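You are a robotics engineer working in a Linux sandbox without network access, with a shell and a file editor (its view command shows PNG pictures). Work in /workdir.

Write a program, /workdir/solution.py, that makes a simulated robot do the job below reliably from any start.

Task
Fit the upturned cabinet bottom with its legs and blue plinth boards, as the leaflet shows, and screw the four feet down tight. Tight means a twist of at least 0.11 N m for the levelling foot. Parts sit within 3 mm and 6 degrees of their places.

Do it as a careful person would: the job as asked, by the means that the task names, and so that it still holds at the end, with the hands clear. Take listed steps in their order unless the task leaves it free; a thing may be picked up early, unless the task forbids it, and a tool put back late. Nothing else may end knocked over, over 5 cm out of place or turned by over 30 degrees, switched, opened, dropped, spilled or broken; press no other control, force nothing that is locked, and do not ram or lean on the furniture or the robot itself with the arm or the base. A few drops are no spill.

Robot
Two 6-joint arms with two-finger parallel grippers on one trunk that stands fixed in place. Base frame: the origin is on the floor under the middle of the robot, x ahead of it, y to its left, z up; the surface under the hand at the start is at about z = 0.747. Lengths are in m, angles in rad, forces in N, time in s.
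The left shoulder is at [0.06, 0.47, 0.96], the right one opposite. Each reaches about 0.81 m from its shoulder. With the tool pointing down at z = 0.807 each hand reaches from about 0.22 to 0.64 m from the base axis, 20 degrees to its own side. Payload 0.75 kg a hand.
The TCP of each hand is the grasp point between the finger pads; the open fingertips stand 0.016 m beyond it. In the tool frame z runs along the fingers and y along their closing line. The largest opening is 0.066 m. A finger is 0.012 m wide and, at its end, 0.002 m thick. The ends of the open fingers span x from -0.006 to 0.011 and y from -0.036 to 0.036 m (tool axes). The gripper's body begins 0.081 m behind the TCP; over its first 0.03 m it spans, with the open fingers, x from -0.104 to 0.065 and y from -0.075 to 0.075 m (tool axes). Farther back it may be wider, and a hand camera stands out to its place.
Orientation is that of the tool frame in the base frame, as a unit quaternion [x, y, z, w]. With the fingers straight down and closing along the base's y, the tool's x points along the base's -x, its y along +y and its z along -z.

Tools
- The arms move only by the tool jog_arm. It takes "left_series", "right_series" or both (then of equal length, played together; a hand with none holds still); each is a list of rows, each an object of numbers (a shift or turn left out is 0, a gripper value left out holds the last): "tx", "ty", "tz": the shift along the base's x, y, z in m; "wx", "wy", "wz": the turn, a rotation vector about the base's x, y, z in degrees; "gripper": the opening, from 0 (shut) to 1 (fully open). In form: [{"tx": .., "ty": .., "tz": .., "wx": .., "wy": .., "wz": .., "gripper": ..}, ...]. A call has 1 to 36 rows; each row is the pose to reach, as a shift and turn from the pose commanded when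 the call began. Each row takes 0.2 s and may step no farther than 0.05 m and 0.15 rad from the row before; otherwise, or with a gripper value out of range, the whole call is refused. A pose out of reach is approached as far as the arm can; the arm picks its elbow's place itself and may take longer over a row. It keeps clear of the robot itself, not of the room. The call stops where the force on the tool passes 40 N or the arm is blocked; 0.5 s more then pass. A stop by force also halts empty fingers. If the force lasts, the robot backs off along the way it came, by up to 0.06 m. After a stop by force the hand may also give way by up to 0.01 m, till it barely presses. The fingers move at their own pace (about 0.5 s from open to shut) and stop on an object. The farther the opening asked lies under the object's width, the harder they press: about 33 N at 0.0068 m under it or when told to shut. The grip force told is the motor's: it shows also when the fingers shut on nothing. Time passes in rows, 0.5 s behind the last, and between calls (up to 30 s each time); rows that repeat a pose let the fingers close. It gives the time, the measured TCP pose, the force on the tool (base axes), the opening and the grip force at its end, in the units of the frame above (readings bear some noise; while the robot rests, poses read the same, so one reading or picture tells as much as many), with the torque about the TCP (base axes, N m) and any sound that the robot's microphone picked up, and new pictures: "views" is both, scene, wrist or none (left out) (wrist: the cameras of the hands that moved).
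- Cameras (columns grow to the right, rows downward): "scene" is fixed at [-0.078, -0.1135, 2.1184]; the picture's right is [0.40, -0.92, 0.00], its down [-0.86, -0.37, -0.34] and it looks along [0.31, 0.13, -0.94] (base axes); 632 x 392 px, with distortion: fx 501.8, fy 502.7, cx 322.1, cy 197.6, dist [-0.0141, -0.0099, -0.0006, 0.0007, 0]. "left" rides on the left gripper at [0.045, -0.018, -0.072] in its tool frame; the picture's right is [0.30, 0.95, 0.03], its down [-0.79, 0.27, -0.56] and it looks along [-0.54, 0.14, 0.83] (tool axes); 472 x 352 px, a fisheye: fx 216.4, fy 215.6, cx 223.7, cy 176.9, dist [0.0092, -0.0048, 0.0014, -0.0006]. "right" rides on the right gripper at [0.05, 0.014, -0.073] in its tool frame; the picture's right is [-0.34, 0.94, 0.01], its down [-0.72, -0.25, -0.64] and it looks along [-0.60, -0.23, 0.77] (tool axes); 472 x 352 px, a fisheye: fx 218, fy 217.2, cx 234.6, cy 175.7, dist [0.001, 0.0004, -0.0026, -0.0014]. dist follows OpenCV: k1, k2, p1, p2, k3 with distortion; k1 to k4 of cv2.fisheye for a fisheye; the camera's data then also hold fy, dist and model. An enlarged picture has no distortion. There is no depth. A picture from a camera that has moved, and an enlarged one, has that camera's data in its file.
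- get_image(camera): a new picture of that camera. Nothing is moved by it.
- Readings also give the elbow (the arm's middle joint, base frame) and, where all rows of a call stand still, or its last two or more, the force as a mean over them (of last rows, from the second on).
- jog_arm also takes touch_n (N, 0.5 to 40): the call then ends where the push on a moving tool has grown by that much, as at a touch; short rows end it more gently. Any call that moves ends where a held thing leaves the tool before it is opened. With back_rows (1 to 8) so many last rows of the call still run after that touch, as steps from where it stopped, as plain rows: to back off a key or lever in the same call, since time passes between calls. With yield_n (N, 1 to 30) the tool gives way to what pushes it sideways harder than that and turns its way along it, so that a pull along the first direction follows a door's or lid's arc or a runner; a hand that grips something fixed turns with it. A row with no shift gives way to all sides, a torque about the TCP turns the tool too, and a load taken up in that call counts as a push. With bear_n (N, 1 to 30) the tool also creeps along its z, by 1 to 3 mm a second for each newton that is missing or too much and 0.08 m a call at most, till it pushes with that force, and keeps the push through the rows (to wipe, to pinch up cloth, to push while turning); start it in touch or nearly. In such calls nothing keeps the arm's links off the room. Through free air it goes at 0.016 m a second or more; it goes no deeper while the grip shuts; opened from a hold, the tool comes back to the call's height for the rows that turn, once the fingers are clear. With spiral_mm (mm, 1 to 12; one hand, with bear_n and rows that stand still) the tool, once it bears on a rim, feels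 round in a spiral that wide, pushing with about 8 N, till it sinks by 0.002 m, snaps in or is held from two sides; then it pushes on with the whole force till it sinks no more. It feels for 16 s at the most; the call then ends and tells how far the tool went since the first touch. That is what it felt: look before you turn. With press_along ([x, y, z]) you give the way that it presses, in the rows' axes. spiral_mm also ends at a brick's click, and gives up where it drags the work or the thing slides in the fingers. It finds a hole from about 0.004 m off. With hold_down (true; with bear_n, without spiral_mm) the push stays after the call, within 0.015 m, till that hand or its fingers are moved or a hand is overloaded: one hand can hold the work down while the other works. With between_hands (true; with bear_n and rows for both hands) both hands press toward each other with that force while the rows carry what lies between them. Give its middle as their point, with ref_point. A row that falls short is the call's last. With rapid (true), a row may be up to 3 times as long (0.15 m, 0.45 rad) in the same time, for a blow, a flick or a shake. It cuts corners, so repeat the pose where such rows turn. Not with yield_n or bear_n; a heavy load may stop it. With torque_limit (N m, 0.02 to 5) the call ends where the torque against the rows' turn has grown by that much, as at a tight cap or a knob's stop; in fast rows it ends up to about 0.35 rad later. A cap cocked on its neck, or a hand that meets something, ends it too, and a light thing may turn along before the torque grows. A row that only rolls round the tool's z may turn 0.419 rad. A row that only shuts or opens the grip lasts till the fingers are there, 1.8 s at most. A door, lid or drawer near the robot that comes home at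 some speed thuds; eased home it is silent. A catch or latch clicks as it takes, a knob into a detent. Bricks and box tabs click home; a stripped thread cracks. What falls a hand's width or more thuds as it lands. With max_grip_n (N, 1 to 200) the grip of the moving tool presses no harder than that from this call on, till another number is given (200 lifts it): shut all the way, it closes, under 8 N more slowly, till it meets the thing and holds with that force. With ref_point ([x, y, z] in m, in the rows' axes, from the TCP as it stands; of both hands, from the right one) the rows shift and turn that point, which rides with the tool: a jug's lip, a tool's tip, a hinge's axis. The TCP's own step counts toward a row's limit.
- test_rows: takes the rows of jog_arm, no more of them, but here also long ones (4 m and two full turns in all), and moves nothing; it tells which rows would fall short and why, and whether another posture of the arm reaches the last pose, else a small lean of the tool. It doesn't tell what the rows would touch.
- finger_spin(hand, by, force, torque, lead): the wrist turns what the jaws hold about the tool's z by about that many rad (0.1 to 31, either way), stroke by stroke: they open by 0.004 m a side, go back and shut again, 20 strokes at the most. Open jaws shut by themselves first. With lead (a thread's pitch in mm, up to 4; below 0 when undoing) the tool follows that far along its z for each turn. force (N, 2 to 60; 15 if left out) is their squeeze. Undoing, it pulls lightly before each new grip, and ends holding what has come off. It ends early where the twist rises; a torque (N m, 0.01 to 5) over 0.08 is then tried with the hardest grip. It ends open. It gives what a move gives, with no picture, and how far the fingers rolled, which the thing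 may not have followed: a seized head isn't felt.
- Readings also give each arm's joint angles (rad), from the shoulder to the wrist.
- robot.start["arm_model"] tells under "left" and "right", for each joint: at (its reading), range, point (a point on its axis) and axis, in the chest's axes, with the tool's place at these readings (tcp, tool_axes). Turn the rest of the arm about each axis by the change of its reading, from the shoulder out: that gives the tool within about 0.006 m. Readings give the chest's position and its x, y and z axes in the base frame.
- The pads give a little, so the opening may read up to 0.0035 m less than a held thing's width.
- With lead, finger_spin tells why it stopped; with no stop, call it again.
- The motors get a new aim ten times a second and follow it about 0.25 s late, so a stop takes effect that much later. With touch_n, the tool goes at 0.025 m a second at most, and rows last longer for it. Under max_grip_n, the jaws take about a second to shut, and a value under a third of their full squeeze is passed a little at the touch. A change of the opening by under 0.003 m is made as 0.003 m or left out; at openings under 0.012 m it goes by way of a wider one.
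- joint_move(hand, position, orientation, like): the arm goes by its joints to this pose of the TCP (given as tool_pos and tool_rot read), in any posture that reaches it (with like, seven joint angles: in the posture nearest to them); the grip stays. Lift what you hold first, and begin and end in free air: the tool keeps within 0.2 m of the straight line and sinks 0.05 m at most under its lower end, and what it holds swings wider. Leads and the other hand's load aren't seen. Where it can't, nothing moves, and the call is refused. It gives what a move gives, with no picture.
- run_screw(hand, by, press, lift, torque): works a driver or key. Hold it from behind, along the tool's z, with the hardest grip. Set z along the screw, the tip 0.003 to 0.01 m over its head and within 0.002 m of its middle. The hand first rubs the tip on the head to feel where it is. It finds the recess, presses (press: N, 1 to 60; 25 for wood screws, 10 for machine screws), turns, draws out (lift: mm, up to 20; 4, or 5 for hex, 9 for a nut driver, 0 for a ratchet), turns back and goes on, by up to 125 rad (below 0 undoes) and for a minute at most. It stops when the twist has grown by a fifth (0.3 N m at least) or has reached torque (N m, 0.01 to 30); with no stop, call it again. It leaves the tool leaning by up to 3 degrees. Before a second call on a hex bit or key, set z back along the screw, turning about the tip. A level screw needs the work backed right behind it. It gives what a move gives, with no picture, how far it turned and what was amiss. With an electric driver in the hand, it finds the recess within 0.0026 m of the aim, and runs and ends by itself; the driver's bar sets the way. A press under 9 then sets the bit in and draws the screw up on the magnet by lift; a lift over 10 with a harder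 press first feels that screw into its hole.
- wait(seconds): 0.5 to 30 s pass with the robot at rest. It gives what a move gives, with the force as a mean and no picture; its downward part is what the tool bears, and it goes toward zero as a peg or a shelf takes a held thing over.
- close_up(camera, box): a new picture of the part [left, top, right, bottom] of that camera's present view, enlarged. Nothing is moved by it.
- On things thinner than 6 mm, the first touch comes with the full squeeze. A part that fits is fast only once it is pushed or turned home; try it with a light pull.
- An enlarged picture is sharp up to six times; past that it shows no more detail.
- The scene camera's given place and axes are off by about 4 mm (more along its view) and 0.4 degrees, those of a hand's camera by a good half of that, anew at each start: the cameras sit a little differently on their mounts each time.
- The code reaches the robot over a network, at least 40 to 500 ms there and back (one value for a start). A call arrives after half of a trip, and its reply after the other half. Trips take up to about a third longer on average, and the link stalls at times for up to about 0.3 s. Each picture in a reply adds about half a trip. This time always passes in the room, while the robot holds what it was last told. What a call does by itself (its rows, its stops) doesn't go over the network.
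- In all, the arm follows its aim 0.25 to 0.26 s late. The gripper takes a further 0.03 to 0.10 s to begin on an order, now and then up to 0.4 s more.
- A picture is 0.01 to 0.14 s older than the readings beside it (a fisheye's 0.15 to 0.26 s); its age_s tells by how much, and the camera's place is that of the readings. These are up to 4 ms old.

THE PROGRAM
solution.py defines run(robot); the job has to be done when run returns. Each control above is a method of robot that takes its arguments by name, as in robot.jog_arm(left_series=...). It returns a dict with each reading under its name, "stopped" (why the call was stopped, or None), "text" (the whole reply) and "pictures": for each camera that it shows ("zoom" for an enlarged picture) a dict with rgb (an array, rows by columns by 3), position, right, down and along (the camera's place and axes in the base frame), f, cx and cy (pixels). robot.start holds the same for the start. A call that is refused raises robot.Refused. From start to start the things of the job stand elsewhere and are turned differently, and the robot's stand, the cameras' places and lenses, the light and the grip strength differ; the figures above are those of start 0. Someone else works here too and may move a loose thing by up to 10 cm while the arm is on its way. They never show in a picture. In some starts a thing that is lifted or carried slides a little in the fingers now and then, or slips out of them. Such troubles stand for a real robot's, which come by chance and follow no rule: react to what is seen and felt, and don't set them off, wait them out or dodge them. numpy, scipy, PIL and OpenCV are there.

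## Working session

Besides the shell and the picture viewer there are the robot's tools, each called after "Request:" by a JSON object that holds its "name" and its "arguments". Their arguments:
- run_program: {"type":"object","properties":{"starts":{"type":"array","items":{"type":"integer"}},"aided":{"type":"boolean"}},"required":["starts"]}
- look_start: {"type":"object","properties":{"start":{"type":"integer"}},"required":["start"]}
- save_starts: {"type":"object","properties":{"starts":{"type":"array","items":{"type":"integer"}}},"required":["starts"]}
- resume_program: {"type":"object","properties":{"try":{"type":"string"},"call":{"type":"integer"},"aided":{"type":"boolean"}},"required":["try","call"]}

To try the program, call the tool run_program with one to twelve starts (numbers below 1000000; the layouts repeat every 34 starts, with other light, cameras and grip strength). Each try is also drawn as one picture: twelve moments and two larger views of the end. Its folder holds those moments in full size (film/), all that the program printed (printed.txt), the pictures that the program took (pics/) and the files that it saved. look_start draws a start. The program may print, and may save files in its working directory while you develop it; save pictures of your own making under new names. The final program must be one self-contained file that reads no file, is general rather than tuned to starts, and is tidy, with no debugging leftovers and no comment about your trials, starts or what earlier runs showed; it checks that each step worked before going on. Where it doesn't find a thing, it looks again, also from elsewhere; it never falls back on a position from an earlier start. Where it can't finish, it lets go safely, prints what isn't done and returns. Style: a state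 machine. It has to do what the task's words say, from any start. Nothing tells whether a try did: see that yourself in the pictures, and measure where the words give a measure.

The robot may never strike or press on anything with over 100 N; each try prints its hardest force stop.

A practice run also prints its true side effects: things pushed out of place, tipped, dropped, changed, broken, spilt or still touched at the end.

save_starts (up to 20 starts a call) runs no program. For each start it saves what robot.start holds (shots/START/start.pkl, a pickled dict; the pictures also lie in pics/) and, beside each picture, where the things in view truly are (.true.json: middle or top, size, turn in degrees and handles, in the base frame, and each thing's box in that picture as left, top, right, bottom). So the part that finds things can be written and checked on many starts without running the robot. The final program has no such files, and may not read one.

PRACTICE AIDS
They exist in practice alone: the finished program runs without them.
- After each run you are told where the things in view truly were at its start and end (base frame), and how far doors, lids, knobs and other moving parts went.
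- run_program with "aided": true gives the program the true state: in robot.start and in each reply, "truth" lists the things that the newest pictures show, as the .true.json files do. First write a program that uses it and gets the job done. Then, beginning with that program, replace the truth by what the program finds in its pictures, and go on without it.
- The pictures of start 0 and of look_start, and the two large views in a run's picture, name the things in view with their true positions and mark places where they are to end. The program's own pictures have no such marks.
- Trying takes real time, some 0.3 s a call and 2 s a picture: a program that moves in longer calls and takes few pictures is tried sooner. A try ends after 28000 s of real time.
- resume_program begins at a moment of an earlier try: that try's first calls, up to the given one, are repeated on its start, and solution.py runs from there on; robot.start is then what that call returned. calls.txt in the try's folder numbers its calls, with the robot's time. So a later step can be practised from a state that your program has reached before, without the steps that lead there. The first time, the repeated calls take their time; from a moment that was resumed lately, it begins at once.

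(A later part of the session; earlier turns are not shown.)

```bash
cd /workdir && cat src/e_arm.py src/h_kit.py
```

```text
# ---------------------------------------------------------------- one arm with its gripper and camera

FULL_OPEN = 0.066
STRAIGHT_ELBOW = 0.2
DOWN = np.diag([-1.0, 1.0, -1.0])
DEAD_BAND = np.array([4.5, 11.5, 7.0, 2.3, 1.0, 6.0]) * 1e-3

# The ends of a finger's straight edges in millimetres, in the tool's frame with y counted from the pad.
FINGER_EDGES = np.array([[(-1.53, 0, 15.01), (-27.18, 7.01, -56.71)], [(-1.5, 0, 15.62), (8.0, 0, 15.74)],
                         [(8.55, 1.75, 15.41), (17.24, 20.81, -28.21)], [(1.08, 2.12, -5.17), (-17.66, 7.17, -57.69)],
                         [(2.76, 2.22, -5.39), (10.69, 6.05, -44.87)], [(-16.0, 7.07, -56.01), (3.0, 7.21, -56.02)]])


def finger_wires(width):
    rows = []
    for side in (-1, 1):
        for a, b in (FINGER_EDGES * MM + width / 2 * Y) * [1, side, 1]:
            points = a + np.outer(spaced(0.08, 0.92, min(0.14, 2.5 * MM / norm(b - a))), b - a)
            rows.append(rows_of(points, unit(b - a), -side * Y, -side * Y, 0))
    return Shape(edges=np.vstack(rows), faces=rows_of([(0.05, 0, -0.07)], Z, ANY))


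def finger_section(z):
    """Lowest x, highest x and thickness of a finger at this place along the tool."""
    d = 16 * MM - z
    return -2 * MM - 0.35 * d, 9.5 * MM + 0.23 * d, min(2.2 * MM + 0.43 * d, 30 * MM)


def finger_solids(width):
    solids = Solids()
    ends = np.array([16, 10, 3, -5, -15, -27, -42, -60]) * MM
    for z1, z0 in zip(ends, ends[1:]):
        x0, x1, thick = finger_section(z0)
        for side in (-1, 1):
            solids += Solids.box((x0, side * (width / 2 + (16 * MM - z1) / 11), z0),
                                 (x1, side * (width / 2 + thick), z1 + MM))
    for side in (-1, 1):
        solids += Solids.box((-15 * MM, side * (width / 2 + 2 * MM), -81 * MM), (15 * MM, side * 75 * MM, -57 * MM))
    return solids


class Arm:
    """Moves one hand to poses given in the world that the cameras see."""

    def __init__(self, robot, side):
        self.robot, self.side, self.other = robot, side, None
        start = robot.start
        self.chain = Chain(start['arm_model'][side], np.array(start['chest position']))
        self.play, self.held = np.zeros(6), None
        self.reading = self._read(start)
        self.told_mount = inv(self.reading) @ View(start['pictures'][side]).T
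        self.calibration = Calibration(self.chain, self.told_mount)
        self._absorb(start)
        self._anchor()
        self.first_posture = self.posture
        self.lens = self._view(start['pictures'][side])

    def _read(self, reply):
        return pose(Rotation.from_quat(reply[self.side + '_tool_rot']).as_matrix(), reply[self.side + '_tool_pos'])

    def _absorb(self, reply):
        before, self.reading = self.reading, self._read(reply)
        self.calibration.moved(self.chain.angles(self.reading) - self.chain.angles(before))
        self.clock, self.width = reply['clock'], reply[self.side + '_gripper_width']
        self.force = np.array(reply[self.side + '_force'])
        self.posture = [float(angle) for angle in reply[self.side + '_joint angles']]

    @property
    def T(self):
        return self.calibration.tool(self.reading)

    @property
    def camera(self):
        return self.calibration.camera(self.reading)

    def slack(self, T):
        return self.chain.slack(self.calibration.reading_for(T))

    def _command(self, q, play):
        return self.chain.tool(q + play - self.chain.sag(q))

    def _anchor(self):
        """Takes the place where the arm has come to rest as the one that it was sent to."""
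        self.command, self.load = self._command(self.chain.angles(self.reading), self.play), 0.0

    def jog(self, steps, width=None, **options):
        """Plays rows given as steps from the present command, and keeps track of that command."""
        rows = [dict(zip(('tx', 'ty', 'tz', 'wx', 'wy', 'wz'), map(float, np.r_[s[:3], s[3:] / DEG]))) for s in steps]
        if width is not None:
            rows[0]['gripper'] = float(np.clip(width / FULL_OPEN, 0, 1))
        reply = self.robot.jog_arm(**{self.side + '_series': rows}, **options)
        self._absorb(reply)
        self.command = nudge(self.command, np.asarray(steps[-1], float))
        if reply['stopped']:
            self.other._absorb(reply)
            for arm in (self, self.other):
                arm.play = arm.play / 2
                arm._anchor()
        return reply

    def follow(self, joints, width=None, free=True, **options):
        """Moves through these joint readings, making up for the joints' friction and sag."""
        plays, self.load = [self.play], 0.0
        for change in np.diff(np.r_[[self.chain.angles(self.reading)], joints], axis=0):
            plays.append(np.clip(plays[-1] + 8 * change, -DEAD_BAND, DEAD_BAND))
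        path = [self.command]
        for command in self._command(joints, np.array(plays[1:])):
            last, step = path[-1], gap(path[-1], command)
            n = int(np.ceil(max(norm(step[:3]) / 0.048, norm(step[3:]) / 0.145, 0.1)))
            path += [nudge(last, step * i / n) for i in range(1, n + 1)]
        for i in range(1, len(path), 36):
            reply = self.jog(gap(self.command, np.array(path[i:i + 36])), width, **options)
            if reply['stopped']:
                return reply
        self.play = plays[-1]
        if free and abs(self.force[2]) < 9:
            error = gap(self.chain.tool(joints[-1]), self.reading)
            self.command = nudge(self.command, (0.7 if norm(error[:3]) < 4 * MM else 0.9) * error)
        return reply

    def joints(self, T, spare=4.5 * MM):
        return self.chain.angles(self.calibration.reading_for(T), spare)

    def unlock(self):
        """Brings an elbow or wrist that has passed its straight position back to the posture of the start."""
        if self.posture[3] < STRAIGHT_ELBOW + 0.02 or abs(self.posture[4]) > 2.3 or self.posture[5] < 0:
            T = self.chain.tool(self.chain.angles(shift(0.04 * Z) @ self.reading, 0.025))
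            self._absorb(self.robot.joint_move(
                hand=self.side, position=T[:3, 3].tolist(), like=self.first_posture[:6] + [0.0],
                orientation=Rotation.from_matrix(T[:3, :3]).as_quat().tolist()))
            self._anchor()

    def straight(self, T, pace, start=None):
        """The joint readings along a straight line to a pose, at so much a row."""
        here = self.T if start is None else start
        step = gap(here, T)
        n = int(np.ceil(max(norm(step[:3]) / pace, norm(step[3:]) / min(0.12, 8 * pace), 0.1)))
        return self.joints(nudge(here, np.outer(np.arange(1, n + 1) / n, step)))

    def swing(self, T, riders, level, width=None):
        """Goes to a pose by the joints, keeping these points of the tool over a level on the way."""
        def raised(poses):
            return shift(np.maximum(level - apply(poses, riders)[..., 2].min(-1), 0)[..., None] * Z) @ poses
        self.unlock()
        here = self.T
        a, b = self.joints(raised(here)), self.joints(raised(T))
        n = int(abs(b - a) @ [17, 17, 12, 6, 6, 7] / 1.3) + 1
        across = self.calibration.tool(self.chain.tool(a + np.outer(np.arange(1, n + 1) / n, b - a)))
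        return self.follow(np.r_[self.straight(raised(here), 0.02), self.joints(raised(across), 0.012),
                                 self.straight(T, 0.02, raised(T))], width)

    def vantage(self, target, distance, yaw):
        """A pose from which the camera has the target in the part of its picture that the fingers leave free."""
        mount = self.calibration.mount
        outward = rot(heading(target - self.chain.shoulder) * Z) @ -Y
        R = rot(np.outer(np.arange(0, 61, 5) * DEG, outward)) @ rot(yaw * Z) @ DOWN
        poses = pose(R, target - R @ at(mount, distance * unit(np.array([0, -0.33, 1]))))
        return poses[np.minimum(self.slack(poses), 0.015).argmax()]

    def line(self, T, pace=0.02, width=None, **options):
        return self.follow(self.straight(T, pace), width, **options)

    def poise(self, T, way=-Z, point=(0, 0, 0), within=1.5 * MM, tries=3):
        """Comes to a pose with every joint already turning as it will along the way beyond."""
        q = self.joints(T)
        onward = self.joints(shift(5 * MM * way) @ T) - q
        run_up = onward + np.where(onward < -2e-4, -1, 1) * (0.4 * DEAD_BAND + 0.003)
        for _ in range(tries):
            lead_in = self.straight(self.chain.tool(q - run_up) @ inv(self.chain.tool(q)) @ T, 0.015)[:-1]
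            if self.follow(np.r_[lead_in, q - np.outer([1, 1, 0.6, 0.3, 0, 0], run_up)])['stopped']:
                break
            error = gap(self.T, T, at(self.T, point))
            if norm(np.cross(error[:3], way)) < within and abs(error[:3] @ way) < 3 * MM and norm(error[3:]) < 0.7 * DEG:
                break
            if self.force @ way < -12:
                break

    def descend(self, T, way):
        """Goes along the way to a pose, with a second go if it ends off it; tells whether it got there."""
        for _ in range(2):
            stopped = self.line(T, 0.008, free=False)['stopped']
            short = gap(self.T, T)[:3] @ way
            if stopped or (short > 3 * MM and self.force @ way < -9):
                return False
            self._anchor()
            if abs(short) < 2.5 * MM:
                break
        return short < 5 * MM

    def push(self, T, point, force, step):
        """Goes down toward a pose, pressing harder where it is held up, up to this force.

        Each joint is led by what the force bends it, so that nothing is shoved sideways."""
        levers = self.chain.levers(T, point) @ -Z
        bend = levers * self.chain.SOFTNESS
        stiffness = 1 / (levers @ bend)
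        left = (at(self.T, point) - at(T, point))[2]
        for _ in range(40):
            load = self.load
            if load >= force or left < 0:
                break
            stride = min(step, (force - load) / stiffness + MM, left + MM)
            q = self.joints(shift((left - stride / 2) * Z) @ T) + bend * (load + stiffness * stride / 2)
            if self.follow(np.array([q, q]), free=False)['stopped']:
                break
            before, left = left, (at(self.T, point) - at(T, point))[2]
            self.load = max(0.0, load + stiffness * (stride - before + left))

    def wind(self, poses, point, force, **options):
        """Goes through these poses while bearing down on a point of the tool with this force."""
        bend = np.array([self.chain.levers(T, point) @ -Z for T in poses]) * self.chain.SOFTNESS
        return self.follow(self.joints(poses) + force * bend, free=False, **options)

    def relax(self):
        """Stops pressing, and stays where it is."""
        self.play, self.load = np.zeros(6), 0.0
        step = gap(self.command, self._command(self.chain.angles(self.reading), self.play))
        self.jog(np.outer([0.33, 0.67, 1], step))

    def grip(self, width, **options):
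        return self.jog(np.zeros((2, 6)), width, **options)

    @property
    def carried(self):
        """The pose of the part in the hand; held is that pose as the camera sees it."""
        return self.camera @ self.held

    def tool_for(self, T):
        return T @ inv(self.held) @ inv(self.calibration.bracket())

    def _view(self, picture):
        view = View(picture)
        view.arm = self
        view.reading = self.reading = view.T @ inv(self.told_mount)
        view.shade(finger_solids(self.width).moved(inv(self.calibration.bracket())))
        view.T = self.camera
        return view

    def look(self):
        self.lens = self._view(self.robot.get_image(camera=self.side)['pictures'][self.side])
        return self.lens

    def gauge(self):
        """Measures by the fingers how the camera truly sits on the hand; tells whether it saw them."""
        view = self.look()
        view.T, view.riders = self.told_mount, Solids()
        fit = search(finger_wires(self.width), pose(), [view], covariance(2.7 * MM, 0.005), tries=8000)
        if fit.score > 0.72:
            self.calibration.remount(inv(fit.T) @ self.told_mount)
        return fit.score > 0.72

    def zoom(self, points, margin=12):
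        """An enlarged picture that holds these points."""
        self.lens.T = self.camera
        uv = np.clip(self.lens.project(points), 0, self.lens.size)
        half = np.clip((uv.max(0) - uv.min(0)).max() / 2 + margin, 60, 172)
        middle = np.clip((uv.max(0) + uv.min(0)) / 2, half, self.lens.size - half)
        box = [int(c) for c in np.r_[middle - half, middle + half]]
        return self._view(self.robot.close_up(camera=self.side, box=box)['pictures']['zoom'])


# ---------------------------------------------------------------- what is known of the work

class Part:
    """A loose part: its pose, the evidence on which it was found, and whether that was from near by."""

    def __init__(self, kind, T, evidence, inspected):
        self.kind, self.T, self.evidence, self.inspected = kind, T, evidence, inspected


class Slot:
    """Where a part belongs: its pose on the panel, how many turns of it fit, how deep it goes in,
    and the points of the part that enter first.

    A short board is unhooked if it has left a groove; it is then put aside until the rest is right."""

    def __init__(self, name, kind, place, yaw, turns, depth, *leads):
        self.name, self.kind, self.turns = name, kind, turns
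        self.place, self.yaw, self.depth, self.leads = np.array(place, float), yaw, depth, np.array(leads, float)
        self.rise = 85 if kind in ('long', 'short') else depth + 25
        self.done = self.unhooked = False
        self.moves = self.tries = self.jams = self.twists = self.turned = self.reopened = 0


def list_slots():
    """The leaflet's steps in their order, each with its far row first."""
    d = DIM
    sides, rows = ((1, 'left'), (-1, 'right')), ((-1, 'far'), (1, 'near'))
    corners = [(f'{row} {side}', i * d['leg_x'], j * d['leg_y']) for j, row in rows for i, side in sides]
    leg_top = d['floor_z'] + d['leg_z']
    collars = [(i * d['leg_x'], d['collar_y'], d['collar_low']) for i, _ in sides]
    tongues = [(i * d['short_x'], 0, 0) for i, _ in sides]
    return ([Slot(n + ' socket', 'socket', (x, y, 0), 0, 2, d['dowel_z'], -d['dowel_z'] * Z) for n, x, y in corners]
            + [Slot(n + ' leg', 'leg', (x, y, d['floor_z']), 0, 4, d['cup_z'] - d['floor_z'], 0 * Z) for n, x, y in corners]
            + [Slot(n + ' long board', 'long', (0, j * (d['leg_y'] + d['collar_y']), 0), np.pi * (j > 0), 1,
                    leg_top - d['collar_low'], *collars) for j, n in rows]
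            + [Slot(n + ' short board', 'short', (i * d['groove_x'], 0, 0), np.pi / 2, 2, d['board_z'], *tongues)
               for i, n in sides]
            + [Slot(n + ' foot', 'foot', (x, y, leg_top), 0, 24, d['stem_z'], -d['stem_z'] * Z) for n, x, y in corners])


class Kit:
    """The panel's pose P, the kit's scale k, the slots and the loose parts.

    Letdowns note where a part was not found or could not be taken, and with which pose of the hand.
    Bumps are places where a part that was to be put down met something."""

    def __init__(self):
        self.models = build_shapes(DIM)
        self.slots, self.obstacles = list_slots(), Solids()
        self.loose, self.letdowns, self.bumps = [], [], []
        self.settle(pose(), 0.96)

    def settle(self, P, k):
        self.P, self.k = P, k
        self.shapes = {kind: shape.scaled(k * MM) for kind, shape in self.models.items()}
        self.fittings = kit_fittings().scaled(k * MM).moved(P)
        self._templates, self._grasps = {}, {}

    def template(self, kind):
        if kind not in self._templates:
            self._templates[kind] = Template(self.shapes[kind])
        return self._templates[kind]

    def grasps(self, kind):
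        if kind not in self._grasps:
            self._grasps[kind] = Grasps(kind, self.shapes[kind], self.k)
        return self._grasps[kind]

    def point(self, x, y, z=0):
        return at(self.P, np.array([x, y, z]) * self.k * MM)

    def middle(self, part):
        return at(part.T, self.shapes[part.kind].middle)

    def homes(self, slot):
        """The poses in which a part is right in this slot."""
        yaws = slot.yaw + np.arange(slot.turns) * 2 * np.pi / slot.turns
        return self.P @ pose(rot(np.outer(yaws, Z)), slot.place * self.k * MM)

    def misfit(self, slot, T):
        """The step from the nearest right pose in a slot to this one."""
        homes = self.homes(slot)
        steps = gap(homes, T, at(homes, self.shapes[slot.kind].middle))
        return steps[norm(steps[:, 3:]).argmin()]

    def started(self, slot, part):
        """Whether a loose part stands in this slot, all the way or not."""
        step = self.misfit(slot, part.T)
        was_in = slot.turned or slot.unhooked
        sway, mouth = np.array([13, slot.depth + 4] if was_in else [7, slot.depth - 2]) * self.k * MM
        return part.kind == slot.kind and norm(step[:2]) < sway and step[2] < mouth and norm(step[3:]) < 14 * DEG

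    def slot_of(self, part):
        return next((slot for slot in self.slots if not slot.done and self.started(slot, part)), None)

    def open_slots(self):
        taken = [self.slot_of(part) for part in self.loose]
        return [slot for slot in self.slots if not slot.done and (slot in taken or not slot.unhooked)]

    def reopen(self, slot, fit):
        """Counts the part of a slot as loose again, or as gone if the fit doesn't show it."""
        slot.done, slot.moves, slot.tries = False, min(slot.moves, 50), 0
        slot.reopened += 1
        if fit.score > 0.3:
            self.loose.append(Part(slot.kind, fit.T, 9, True))
        else:
            slot.twists = slot.turned = 0

    def on_panel(self, part):
        return (abs(at(inv(self.P), self.middle(part))[:2]) < self.shapes['panel'].solids.half[0, :2]).all()

    def mate(self, point):
        """The slot of the fitted part that is nearest to a point, if one is near."""
        near = [(self.shapes[s.kind].solids.moved(self.homes(s)[0]).distance(point), s) for s in self.slots if s.done]
        return min(near + [(0.02, None)], key=lambda pair: pair[0])[1]

    def off_grooves(self, fits, slot):
        """How far the worse end of a short board stands beside its groove, by these fits of the slots' parts."""
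        ends = apply(fits[slot].T, slot.leads * self.k * MM)
        seen = [min(apply(inv(fit.T), ends), key=lambda end: end[1]) for s, fit in fits.items() if s.kind == 'long']
        return max((abs(abs(end[0]) - DIM['groove_x'] * self.k * MM) for end in seen), default=0.0)

    def work(self, but=None, edged=('socket', 'leg', 'long', 'short')):
        """The panel with all that is fitted, as one shape that has the edges of these kinds only."""
        work = self.shapes['panel']
        for slot in self.slots:
            if slot.done and slot is not but:
                shape = self.shapes[slot.kind].moved(inv(self.P) @ self.homes(slot)[0])
                work += shape if slot.kind in edged else Shape(shape.solids)
        return work

    def loose_solids(self, but=None):
        return sum((self.shapes[p.kind].solids.moved(p.T) for p in self.loose if p is not but), Solids())

    def fixtures(self):
        """What stands on the kit board and isn't loose."""
        return self.fittings + self.work().solids.moved(self.P)

    def solids(self, but=None):
        return KIT_BOARD.scaled(self.k * MM).moved(self.P) + self.fixtures() + self.obstacles + self.loose_solids(but)

    def terrain(self, but=None):
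        return Terrain(self.solids(but), self.point(0, 0, TABLE_Z)[2])

    def ground(self, points, panel=False):
        """The level of the table, the kit board or, if asked for, the panel under points given in the panel's frame."""
        x, y, _ = np.moveaxis(points, -1, 0) / (self.k * MM)
        level = np.where((abs(x) < 375) & (abs(y - 25) < 160), MAT_Z, TABLE_Z) * MM
        return np.where(panel & (abs(x) < DIM['panel_x']) & (abs(y) < DIM['panel_y']), 0, level)

    def missing(self):
        """How many parts of each kind are needed but not found."""
        counts = {kind: 0 for kind in Scout.WORTH}
        for slot in self.slots:
            counts[slot.kind] += not slot.done
        for part in self.loose:
            counts[part.kind] -= 1
        return counts

    def mistrust(self, kind, poses):
        """What speaks against a part at these poses: letdowns there, or the table's edge, which looks like one."""
        middles = at(poses, self.shapes[kind].middle)
        return (2.0 * (apply(inv(self.P), middles)[:, 1] > 0.183)
                + sum(norm(middles - spot) < 0.02 for which, spot, _ in self.letdowns if which == kind))

    def shunning(self, tools):
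        """Added costs for poses of the hand that are like one that has failed."""
        steps = [gap(tool, tools) for _, _, tool in self.letdowns]
        return sum(3.0 * ((norm(s[:, :3]) < 0.015) & (norm(s[:, 3:]) < 0.4)) for s in steps) + np.zeros(len(tools))
```

```bash
cd /workdir && cat src/c_vision.py src/f_plan.py
```

```text
# ---------------------------------------------------------------- pictures and model fitting

class View:
    """A picture with its camera. T is the camera's pose; blind masks what is of no use."""

    def __init__(self, picture):
        self.rgb = picture['rgb']
        u, _, vt = np.linalg.svd(np.array([picture['right'], picture['down'], picture['along']], float).T)
        self.T = pose(u @ vt, picture['position'])
        self.focal = np.array([picture['f'], picture.get('fy', picture['f'])], float)
        self.centre = np.array([picture['cx'], picture['cy']], float)
        self.fisheye = picture.get('model') == 'fisheye'
        self.dist = picture.get('dist')
        self.size = np.array(self.rgb.shape[1::-1])
        self.tone = cv2.GaussianBlur(self.rgb.astype(np.float32), (0, 0), 0.7)
        self.blind = np.zeros(self.rgb.shape[:2], bool)
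        self.riders = Solids()

    @property
    def eye(self):
        return self.T[:3, 3]

    @property
    def fingers(self):
        return self.riders.moved(self.T)

    def shade(self, riders):
        """Notes the solids that ride with the camera, and the rim of a fisheye's picture."""
        self.riders = riders
        if self.fisheye:
            v, u = np.indices(self.blind.shape)
            self.blind = np.hypot(u - self.size[0] / 2, v - self.size[1] / 2) > 222

    def hidden_by(self, solids):
        """The mask of the pixels that these solids cover."""
        uv = np.stack(np.indices(self.size[::-1] // 4)[::-1], -1) * 4 + 1.5
        mask = solids.hide(self.eye, self.eye + self.rays(uv.reshape(-1, 2))).reshape(uv.shape[:2])
        return cv2.resize(mask.astype(np.float32), tuple(self.size)) > 0.25

    def _distort(self, xy):
        if self.dist is None:
            return xy
        r2 = (xy ** 2).sum(-1, keepdims=True)
        if self.fisheye:
            return xy * np.polyval(np.r_[self.dist[::-1], 1], r2)
        k1, k2, p1, p2, k3 = self.dist
        r2 = np.minimum(r2, 1.5)
        swapped = xy[..., ::-1]
        return (xy * np.polyval([k3, k2, k1, 1], r2) + 2 * xy * swapped * [p1, p2]
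                + (r2 + 2 * xy ** 2) * [p2, p1])

    def project(self, points):
        p = (points - self.eye) @ self.T[:3, :3]
        if self.fisheye:
            r = norm(p[..., :2]) + 1e-12
            xy = p[..., :2] * (np.minimum(np.arctan2(r, p[..., 2]), 1.7) / r)[..., None]
        else:
            xy = p[..., :2] / np.maximum(p[..., 2:], 1e-4)
        return self.centre + self.focal * self._distort(xy)

    def rays(self, uv):
        seen = (np.asarray(uv, float) - self.centre) / self.focal
        xy = seen
        for _ in range(6):
            xy = xy + seen - self._distort(xy)
        r = norm(xy)[..., None] + 1e-12
        d = (xy * np.sin(r) / r, np.cos(r)) if self.fisheye else (xy, np.ones_like(r))
        return unit(np.concatenate(d, -1)) @ self.T[:3, :3].T

    def on_level(self, uv, z):
        d = self.rays(uv)
        return self.eye + d * ((z - self.eye[2]) / np.minimum(d[..., 2], -1e-3))[..., None]

    def usable(self, uv, margin=2):
        inside = ((uv >= margin) & (uv <= self.size - 1 - margin)).all(-1)
        ij = np.clip(np.rint(uv), 0, self.size - 1).astype(int)
        return inside & ~self.blind[ij[..., 1], ij[..., 0]]

    def cells(self, uv):
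        """Rows and columns in a map of the picture that has a border of one cell."""
        ij = (np.clip(np.rint(uv), -1, self.size) + 1).astype(int)
        return ij[..., 1], ij[..., 0]

    def sample(self, image, uv):
        grid = uv.reshape(len(uv), -1, 2).astype(np.float32)
        found = cv2.remap(image, grid, None, cv2.INTER_LINEAR, borderMode=cv2.BORDER_REPLICATE)
        return found.reshape(uv.shape[:-1] + image.shape[2:])


def seen_edges(shape, T, eye, others=Solids()):
    """Indices of the edge points that face the eye and that nothing hides."""
    e = shape.edges
    sight = unit(at(inv(T), eye) - e[:, :3])
    a, b = (sight * e[:, 6:9]).sum(1), (sight * e[:, 9:12]).sum(1)
    across = abs((sight * e[:, 3:6]).sum(1)) < 0.97
    index = np.flatnonzero(across & np.where(e[:, 12] > 0, a * b < 0, np.maximum(a, b) > 0.05))
    lifted = apply(T, e[index, :3] + 0.3 * MM * (e[index, 6:9] + e[index, 9:12]))
    return index[~(shape.solids.moved(T) + others).hide(eye, lifted)]


def seen_faces(shape, T, eye, others=Solids()):
    f = shape.faces
    index = np.flatnonzero((unit(at(inv(T), eye) - f[:, :3]) * f[:, 3:6]).sum(1) > 0.2)
    lifted = apply(T, f[index, :3] + 0.3 * MM * f[index, 3:6])
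    return index[~(shape.solids.moved(T) + others).hide(eye, lifted)]


def edge_lines(view, edges, T):
    """World points, pixels and unit tangents in the picture of edge rows."""
    points = apply(T, edges[..., :3])
    uv = view.project(points)
    ahead = view.project(points + 1e-4 * edges[..., 3:6] @ np.swapaxes(T[..., :3, :3], -1, -2))
    return points, uv, unit(ahead - uv)


def nearest_edges(view, uv, tangent, reach):
    """How far along its normal each point has an edge of the picture, and how clear that is."""
    normal = tangent[:, ::-1] * [-1, 1]
    count = int(np.ceil(reach)) + 2
    steps = np.arange(-count, count + 1)
    grid = (uv[:, None, None] + normal[:, None, None] * steps[:, None, None]
            + tangent[:, None, None] * np.array([-3, -1.5, 0, 1.5, 3])[:, None])
    tones = view.sample(view.tone, grid)
    across = norm((tones[:, 2:] - tones[:, :-2]).mean(2))
    along = norm(tones[:, 1:-1, 3] - tones[:, 1:-1, 1]) * 2 / 3
    contrast = (np.maximum(across - along, 0) / (tones[:, 1:-1].mean((2, 3)) + 20))[:, 1:-1]
    clear = contrast ** 2 / (contrast ** 2 + 0.06 ** 2)
    left, mid, right = across[:, :-2], across[:, 1:-1], across[:, 2:]
    offset = steps[2:-2] + np.clip((right - left) / (2 * np.maximum(2 * mid - left - right, 1e-6)), -0.5, 0.5)
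    clear = clear * (mid >= left) * (mid > right)
    best = (clear * (1 + contrast) * np.exp(-(offset / reach) ** 2)).argmax(1)[:, None]
    return normal, np.take_along_axis(offset, best, 1)[:, 0], np.take_along_axis(clear, best, 1)[:, 0]


class Fit:
    """A fitted pose with the share of its edges that the pictures bear out."""

    def __init__(self, T, score=0.0, count=0, information=np.zeros((6, 6))):
        self.T, self.score, self.count, self.information = T, score, count, information

    def noise(self):
        return np.linalg.inv(self.information + 100 * np.eye(6)) / 2 + covariance(0.1 * MM, 3e-4)


def better(fit, rival):
    """The rival if it is clearly the better of two fits."""
    return rival if rival.score > fit.score + 0.06 and rival.count > 0.4 * fit.count else fit


def edge_equations(view, edges, T, reach, pivot):
    """A row for each edge point in the picture: how it moves with a step of its shape about the pivot,
    how far off the picture has an edge, and how clear that is."""
    points, uv, tangent = edge_lines(view, edges, T)
    ok = view.usable(uv)
    if ok.sum() < 3:
        return np.zeros((0, 8))
    points, uv = points[ok], uv[ok]
    normal, offset, clear = nearest_edges(view, uv, tangent[ok], reach)
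    slope = ((view.project(points[:, None] + 1e-5 * np.eye(3)) - uv[:, None]) * normal[:, None]).sum(2) / 1e-5
    return np.c_[slope, np.cross(points - pivot, slope), offset, clear]


def solve_edges(rows, reach, stiffness, to_prior):
    """The step that suits these equations best, its information, and how well each row agrees with it."""
    J, offset, clear = rows[:, :-2], rows[:, -2], rows[:, -1]
    step = np.zeros(len(stiffness))
    for width in (reach / 2, reach / 3, reach / 3):
        weight = clear / (1 + ((offset - J @ step) / width) ** 2) ** 2 / (1 + width ** 2) / 4
        information = J.T @ (J * weight[:, None])
        step = np.linalg.solve(information + stiffness, J.T @ (weight * offset) + stiffness @ to_prior)
    return step, information, clear * np.exp(-0.5 * (offset - J @ step) ** 2)


def refine(shape, T, views, spread, others=Solids(), reaches=(6, 4, 3, 2, 1.5, 1.5), prior=None):
    """Gauss-Newton fit of a shape's edges; spread is the prior pose's covariance about its middle."""
    prior = T if prior is None else prior
    stiffness = np.linalg.inv(spread)
    for i, reach in enumerate(reaches):
        if i % 3 == 0:
            seen = [shape.edges[seen_edges(shape, T, v.eye, others + v.fingers)] for v in views]
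        pivot = at(T, shape.middle)
        rows = np.vstack([edge_equations(view, edges, T, reach, pivot) for view, edges in zip(views, seen)])
        if not len(rows):
            return Fit(T)
        step, information, agreement = solve_edges(rows, reach, stiffness, gap(T, prior, pivot))
        T = nudge(T, step, pivot)
    return Fit(T, agreement.mean(), len(rows), information)


def fit_together(shapes, homes, spreads, stations, doubt):
    """Fits shapes round their homes together with the cameras that see them.

    A station is a list of views from one place; doubt is its covariance about the first home."""
    pivot, count, views = homes[0][:3, 3], len(shapes), sum(stations, [])
    stiffness = np.kron(np.eye(count + len(stations)), np.linalg.inv(doubt))
    for i, (shape, home, spread) in enumerate(zip(shapes, homes, spreads)):
        lever = np.eye(6)
        lever[:3, 3:] = np.cross(np.eye(3), at(home, shape.middle) - pivot).T
        stiffness[6 * i:6 * i + 6, 6 * i:6 * i + 6] = lever.T @ np.linalg.inv(spread) @ lever
    fits = [Fit(home) for home in homes]
    for reaches in ((6, 5, 4, 3), (4, 3, 2, 1.5, 1.5)):
        seen = {}
        for i, shape in enumerate(shapes):
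            others = sum((s.solids.moved(f.T) for s, f in zip(shapes, fits) if f is not fits[i]), Solids())
            fits[i] = search(shape, homes[i], views, spreads[i], others, tries=2000, keep=3)
            for view in views:
                seen[i, view] = shape.edges[seen_edges(shape, fits[i].T, view.eye, others + view.fingers)]
        for reach in reaches:
            rows = []
            for (i, view), edges in seen.items():
                some = edge_equations(view, edges, fits[i].T, reach, pivot)
                signs = np.r_[np.eye(count)[i], [-(view in station) for station in stations]]
                rows.append(np.c_[np.kron(signs, some[:, :6]), some[:, 6:]])
            to_prior = [gap(fit.T, home, pivot) for fit, home in zip(fits, homes)] + [np.zeros(6)] * len(stations)
            steps = solve_edges(np.vstack(rows), reach, stiffness, np.concatenate(to_prior))[0].reshape(-1, 6)
            for things, step in zip([[fit] for fit in fits] + stations, steps):
                for thing in things:
                    thing.T = nudge(thing.T, step, pivot)
    return fits


def edge_maps(view, tolerance):
    """For eight directions: how clear an edge running that way is near each pixel."""
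    cache = view.__dict__.setdefault('maps', {})
    if tolerance not in cache:
        gx, gy = (cv2.Sobel(np.log(view.tone + 20), cv2.CV_32F, i, 1 - i, scale=0.25) for i in (1, 0))
        xx, xy, yy = (cv2.GaussianBlur((a * b).sum(2), (0, 0), 1.0) for a, b in ((gx, gx), (gx, gy), (gy, gy)))
        power = np.hypot(xx - yy, 2 * xy)
        direction = np.arctan2(2 * xy, xx - yy) / 2 + np.pi / 2
        clear = power / (power + 0.07 ** 2)
        kernel = cv2.getStructuringElement(cv2.MORPH_ELLIPSE, (2 * tolerance + 1,) * 2)
        maps = []
        for i in range(8):
            fit = (clear * np.exp(-(wrap(direction - i * np.pi / 8, np.pi) / 0.35) ** 2)).astype(np.float32)
            fit = cv2.GaussianBlur(cv2.dilate(fit, kernel), (0, 0), 0.3 + tolerance / 2)
            maps.append(np.where(view.blind, np.float32(0.25), fit))
        cache[tolerance] = np.pad(np.stack(maps, -1), ((1, 1), (1, 1), (0, 0)), constant_values=0.25)
    return cache[tolerance]


def edge_votes(view, edges, poses, tolerance):
    """For each pose: the response of the edge maps under each edge point, and its cell."""
    _, uv, tangent = edge_lines(view, edges, poses)
    cells = view.cells(uv)
    return edge_maps(view, tolerance)[cells + (np.rint(heading(tangent) * 8 / np.pi).astype(int) % 8,)], cells


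def thin(rows, count, exactly=False):
    return rows[np.linspace(0, len(rows) - 1, count if exactly else min(count, len(rows))).astype(int)]


def search(shape, T, views, spread, others=Solids(), tries=4000, keep=6):
    """The best fit of a shape among poses scattered round T."""
    rng = np.random.default_rng(0)
    root = np.linalg.cholesky(spread)
    pivot = at(T, shape.middle)
    seen = [thin(shape.edges[seen_edges(shape, T, v.eye, others + v.fingers)], 90) for v in views]
    used = [(v, e) for v, e in zip(views, seen) if len(e) > 3]
    if not used:
        return Fit(T)
    steps = rng.normal(size=(tries, 6))
    for tolerance, scatter in ((5, 0.25), (3, 0.1), (2, 0)):
        poses = nudge(T, steps @ root.T, pivot)
        votes = in_batches(lambda some: np.hstack([edge_votes(v, e, some, tolerance)[0] for v, e in used]).mean(1),
                           poses, 2000)
        order = np.argsort(0.004 * (steps ** 2).sum(1) - votes)
        if scatter:
            steps = np.repeat(steps[order[:60]], 25, 0)
            steps = steps + scatter * rng.normal(size=steps.shape)
    marks = thin(shape.edges[:, :3], 12)
    starts, shown = [T], []
    for candidate in poses[order[:400]]:
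        uv = views[0].project(apply(candidate, marks))
        if len(starts) <= keep and all(norm(uv - other).mean() > 3 for other in shown):
            starts.append(candidate)
            shown.append(uv)
    fits = [refine(shape, start, views, spread, others, prior=T) for start in starts]
    return max(fits, key=lambda f: f.score - 0.004 * norm(np.linalg.solve(root, gap(T, f.T, pivot))) ** 2)


# ---------------------------------------------------------------- room to move, grasps and regrasps

FULL_TURN = np.arange(0, 360, 4) * DEG
PAD = np.array([3, 0, 7]) * MM


class Terrain:
    """A map of heights that tells how far points are from whatever stands on the table."""

    CELL = 1.5 * MM
    CORNER = np.array([0.05, -0.75])
    RADII = np.array([0, 1, 2, 3, 4, 6, 8, 11]) * CELL

    def __init__(self, solids, ground):
        self.height = np.full((620, 1100), ground, np.float32)
        for T, half, is_round in zip(solids.T, solids.half, solids.is_round):
            extent = abs(T[:2, :3]) @ half
            low, high = self._cells(T[:2, 3] - extent), self._cells(T[:2, 3] + extent) + 1
            window = self.height[low[0]:high[0], low[1]:high[1]]
            xy = (np.stack(np.indices(window.shape), -1) + low) * self.CELL + self.CORNER
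            p, up = (xy - T[:2, 3]) @ T[:2, :3], np.where(abs(T[2, :3]) < 1e-6, 1e-6, T[2, :3])
            a, b = (-half - 0.3 * MM - p) / up, (half + 0.3 * MM - p) / up
            top = np.maximum(a, b).min(-1)
            hit = np.minimum(a, b).max(-1) < top
            if is_round and abs(up[2]) > 0.98:
                hit &= norm(p[..., :2]) < half[0] + MM
            np.maximum(window, np.where(hit, top + T[2, 3], 0), out=window, casting='unsafe')
        sizes = np.rint(2 * self.RADII / self.CELL).astype(int) + 1
        self.grown = np.stack([cv2.dilate(self.height, cv2.getStructuringElement(cv2.MORPH_ELLIPSE, (n, n)))
                               for n in sizes], -1)

    def _cells(self, xy):
        return np.clip(np.rint((xy - self.CORNER) / self.CELL).astype(int), 0, np.array(self.height.shape) - 1)

    def heights(self, points):
        ij = self._cells(points[..., :2])
        return self.grown[ij[..., 0], ij[..., 1]]

    def clearance(self, points):
        above = points[..., 2:].astype(np.float32) - self.heights(points)
        beside = np.sqrt((np.maximum(above, 0) ** 2 + self.RADII.astype(np.float32) ** 2).min(-1))
        return np.where(above[..., 0] < 0, above[..., 0], beside)


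def hand_points(width):
    """Points on the fingers and the gripper's body, and the room that each of them needs."""
    points = []
    for z in np.array([16, 10, 3, -5, -14, -24, -35, -47, -60, -75]) * MM:
        x0, x1, thick = finger_section(max(z, -60 * MM))
        points += [(x, side * (width / 2 + y), z) for x in (x0, (x0 + x1) / 2, x1)
                   for y in (0, thick) for side in (-1, 1)]
    for x0, x1, y, z0, z1 in np.array([(-35, 35, 75, -111, -81), (-104, -35, 35, -150, -81),
                                       (35, 68, 33, -111, -59), (-38, 38, 38, -230, -150)]) * MM:
        xs, ys = (np.linspace(a, b, int((b - a) / 0.017) + 2) for a, b in ((x0, x1), (-y, y)))
        points += [(a, b, z1) for a in xs for b in ys]
        points += [(a, b, z0) for a in (x0, x1) for b in (-y, 0, y)]
    points = np.array(points)
    return points, np.interp(-points[:, 2], [-0.016, 0.03, 0.07], [1.0 * MM, 2.0 * MM, 5 * MM])


def way_in(T):
    """The steepest way down that lies in the plane of the finger pads."""
    return unit(T[2, 1] * T[:3, 1] - Z)


class Grasps:
    """The ways to hold one kind of part: the tool's poses in the part's frame, and their costs."""

    def __init__(self, kind, shape, k):
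        d, pad = DIM, np.array([2, 0, 12]) * MM if kind == 'foot' else PAD
        if kind == 'socket':
            width, axes, spots = 2 * d['cup'], (X, Y), [((0, 0, 17.5), 0)]
        elif kind == 'leg':
            width, axes, spots = 2 * d['leg'], (X, Y), [((0, 0, 54), 0), ((0, 0, 38), 0.5), ((0, 0, 17), 0.8)]
        elif kind == 'foot':
            width, spots = 2 * d['foot_r'], [((0, 0, 6), 0)]
            axes = [rot(i * np.pi / 12 * Z) @ X for i in range(12)]
        else:
            offsets = (0, 15, 30) if kind == 'short' else (0, 20, 40, 75, 105)
            width, axes = 2 * d['board'], (Y,)
            spots = [((s * x, 0, 53), (x / 45) ** 2) for x in offsets for s in ((-1, 1) if x else (1,))]
            spots += [((0, 0, 62), 2)]
        self.width = width * k * MM
        self.opening = min(self.width + 16 * MM, FULL_OPEN)
        poses, costs = [], []
        leans = np.arange(-180, 180, 7.5) if kind in ('socket', 'leg', 'foot') else np.arange(-60, 61, 7.5)
        for (spot, cost), axis, side, lean in itertools.product(spots, axes, (-1, 1), leans):
            R = np.c_[np.cross(side * axis, -Z), side * axis, -Z] @ rot(lean * DEG * Y)
            for shallow in range(1 + (abs(lean) > dict(socket=50, leg=25, foot=115).get(kind, 180))):
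                poses.append(pose(R, np.array(spot) * k * MM - R @ (pad + shallow * 4.5 * MM * Z)))
                costs.append(cost + shallow)
        poses = np.array(poses)
        clear = shape.solids.distance(apply(poses, hand_points(self.width + 3 * MM)[0])).min(1) > 0.5 * MM
        self.poses, self.costs = poses[clear], np.array(costs)[clear]


def pose_costs(arm, tools, terrain, opening, rise=0.05, squeeze=0.0):
    """How awkward it is for an arm to bring its open hand to each of these poses from so far above.

    The squeeze is how much of its margin of room the hand may give up."""
    shape, tools = tools.shape[:-2], tools.reshape(-1, 4, 4)
    costs = np.full(len(tools), np.inf)
    lean = np.arccos(np.clip(-tools[:, 2, 2], -1, 1))
    index = np.flatnonzero((lean < 62 * DEG) & (abs(tools[:, 2, 1]) < 0.8)
                           & (norm(arm.chain.wrist(tools) - arm.chain.shoulder) < arm.chain.reach + 0.03))
    if not len(index):
        return costs.reshape(shape)
    readings = arm.calibration.reading_for(tools[index], rounds=1)
    slack = np.minimum(arm.chain.slack(readings), arm.chain.slack(shift(rise * Z) @ readings) + 2 * MM)
    spin = arm.chain.angles(readings)[:, 5]
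    index, spin, slack = index[slack > 0], spin[slack > 0], slack[slack > 0]
    points, needs = hand_points(opening)
    room = in_batches(lambda some: (terrain.clearance(apply(some, points)) - needs).min(1), tools[index], 1000)
    wants = np.maximum(1 - np.array([room / (4 * MM), slack / 0.015, slack / 0.04]), 0)
    costs[index] = np.where(room < -squeeze, np.inf,
                            (lean[index] / (30 * DEG)) ** 2 + 0.03 * spin ** 2 + [2, 1.5, 0.9] @ wants ** 2)
    return costs.reshape(shape)


class Move:
    """One arm takes a part with this grasp and puts it at the goal; final tells a place from a stop on the way.

    A grasp with a skew doesn't meet the part's faces squarely, so the part may turn in it.
    The drift is how far beside its aim the arm has been seen to land the part."""

    def __init__(self, cost, arm, grasp, opening, goal, final, skew=0.0):
        self.cost, self.arm, self.grasp, self.opening = cost, arm, grasp, opening
        self.goal, self.final, self.skew, self.drift = goal, final, skew, np.zeros(3)


def cost_table(arms, grasps, poses, terrain, opening, **options):
    """A row of costs for each pose of a part, with a column for each arm and grasp."""
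    def rows(some):
        tools = some[:, None] @ grasps.poses
        return np.hstack([pose_costs(arm, tools, terrain, opening, **options) + grasps.costs / 2 for arm in arms])
    return in_batches(rows, poses, 30)


def onward_costs(ends, between, tolls):
    """For each stop, arm and grasp: the cost of getting a part to a goal once it is put down so.

    ends and between are the cost tables of the goals and of the stops."""
    remaining = np.full(len(between), np.inf)
    for _ in range(4):
        by_grasp = np.r_[ends, between + remaining[:, None]].min(0)
        remaining = (between + by_grasp).min(1) + tolls
    return between + remaining[:, None]


def sweep(T, axis, angles):
    """The poses that T passes in turning clockwise about the upright line through a point."""
    return nudge(T, np.outer(angles, np.r_[0, 0, 0, -Z]), axis)


def run_lengths(good):
    """For each place round a circle: how many good places follow one another from there on."""
    return np.cumprod([np.roll(good, -i, 0) for i in range(len(good))], 0).sum(0)


def stroke_lengths(arm, tools, terrain, opening):
    """For each pose of a sweep: through how many of the poses the hand can turn on from there."""
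    return run_lengths(np.isfinite(pose_costs(arm, tools, terrain, opening, 0.035)) & (arm.slack(tools) > 4 * MM))


def plan_stroke(arms, grasps, T, seat, terrain):
    """The grasp from which a foot that stands in its leg can be turned farthest."""
    moves, seat = [], pose(rot(heading(T[:3, 0]) * Z), seat[:3, 3])
    for arm, grasp in itertools.product(arms, grasps.poses[(grasps.poses[:, 0, 1] > 0.999) & (grasps.poses[:, 2, 2] < -0.5)]):
        tools = sweep(seat @ grasp, seat[:3, 3], FULL_TURN)
        lengths = stroke_lengths(arm, tools, terrain, grasps.opening)
        cost = (1 + (np.arccos(min(1, -grasp[2, 2])) / (40 * DEG)) ** 2) / lengths.max() if lengths.max() > 5 else np.inf
        moves.append(Move(cost, arm, inv(pose(T[:3, :3], seat[:3, 3])) @ tools[lengths.argmax()],
                          grasps.opening, seat, True))
    return min(moves, key=lambda move: move.cost)


def resting_places(kind, shape, P, k, terrain, tilt):
    """Free places where a part can be put down with this tilt, and the cost of using each."""
    def spread_out(places, turns=12):
        spins = turn(np.outer(np.arange(turns) * 2 * np.pi / turns, Z))
        return (P @ shift(np.array(places) * k * MM)[:, None] @ spins).reshape(-1, 4, 4)
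    places = list(itertools.product(range(-360, 361, 16), (-116, -60, -20, 0, 20, 60, 110, 145, 176), (0, MAT_Z)))
    grounds = spread_out(places + TRAY_LANDS * (kind == 'foot' and tilt > 0))
    R, points = rot(tilt * DEG * X), thin(shape.points, 120)
    turned = shape.points @ R.T
    low = turned[:, 2].min()
    sole = thin(shape.points[turned[:, 2] < low + 2.5 * MM], 16)
    poses = grounds @ pose(R, -R @ sole.mean(0) * [1, 1, 0] - low * Z)
    ground, body = grounds[:, 2, 3:], apply(poses, points)
    free = (terrain.heights(body)[..., 4] < np.maximum(body[..., 2] - 4 * MM, ground + MM)).all(1)
    borne = (terrain.heights(apply(poses, 1.3 * sole - 0.3 * sole.mean(0)))[..., 0] > ground - MM).all(1)
    poses = poses[free & borne]
    costs = np.full(len(poses), 4.0 if tilt else 3.0 + 3 * (kind in NESTS))
    if kind in NESTS and not tilt:
        nests = spread_out(NESTS[kind], 2 if kind == 'socket' else 8)
        nests = nests[(terrain.heights(apply(nests, points))[..., 4] < nests[:, 2, 3:] + 3 * MM).all(1)]
        poses, costs = np.r_[poses, nests], np.r_[costs, np.full(len(nests), 3.0)]
    order = np.argsort(norm(poses[:, :2, 3] - [0.33, 0]) + np.random.default_rng(0).uniform(0, 0.25, len(poses)) + 0.05 * costs)
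    return poses[order[:160]], costs[order[:160]]
```

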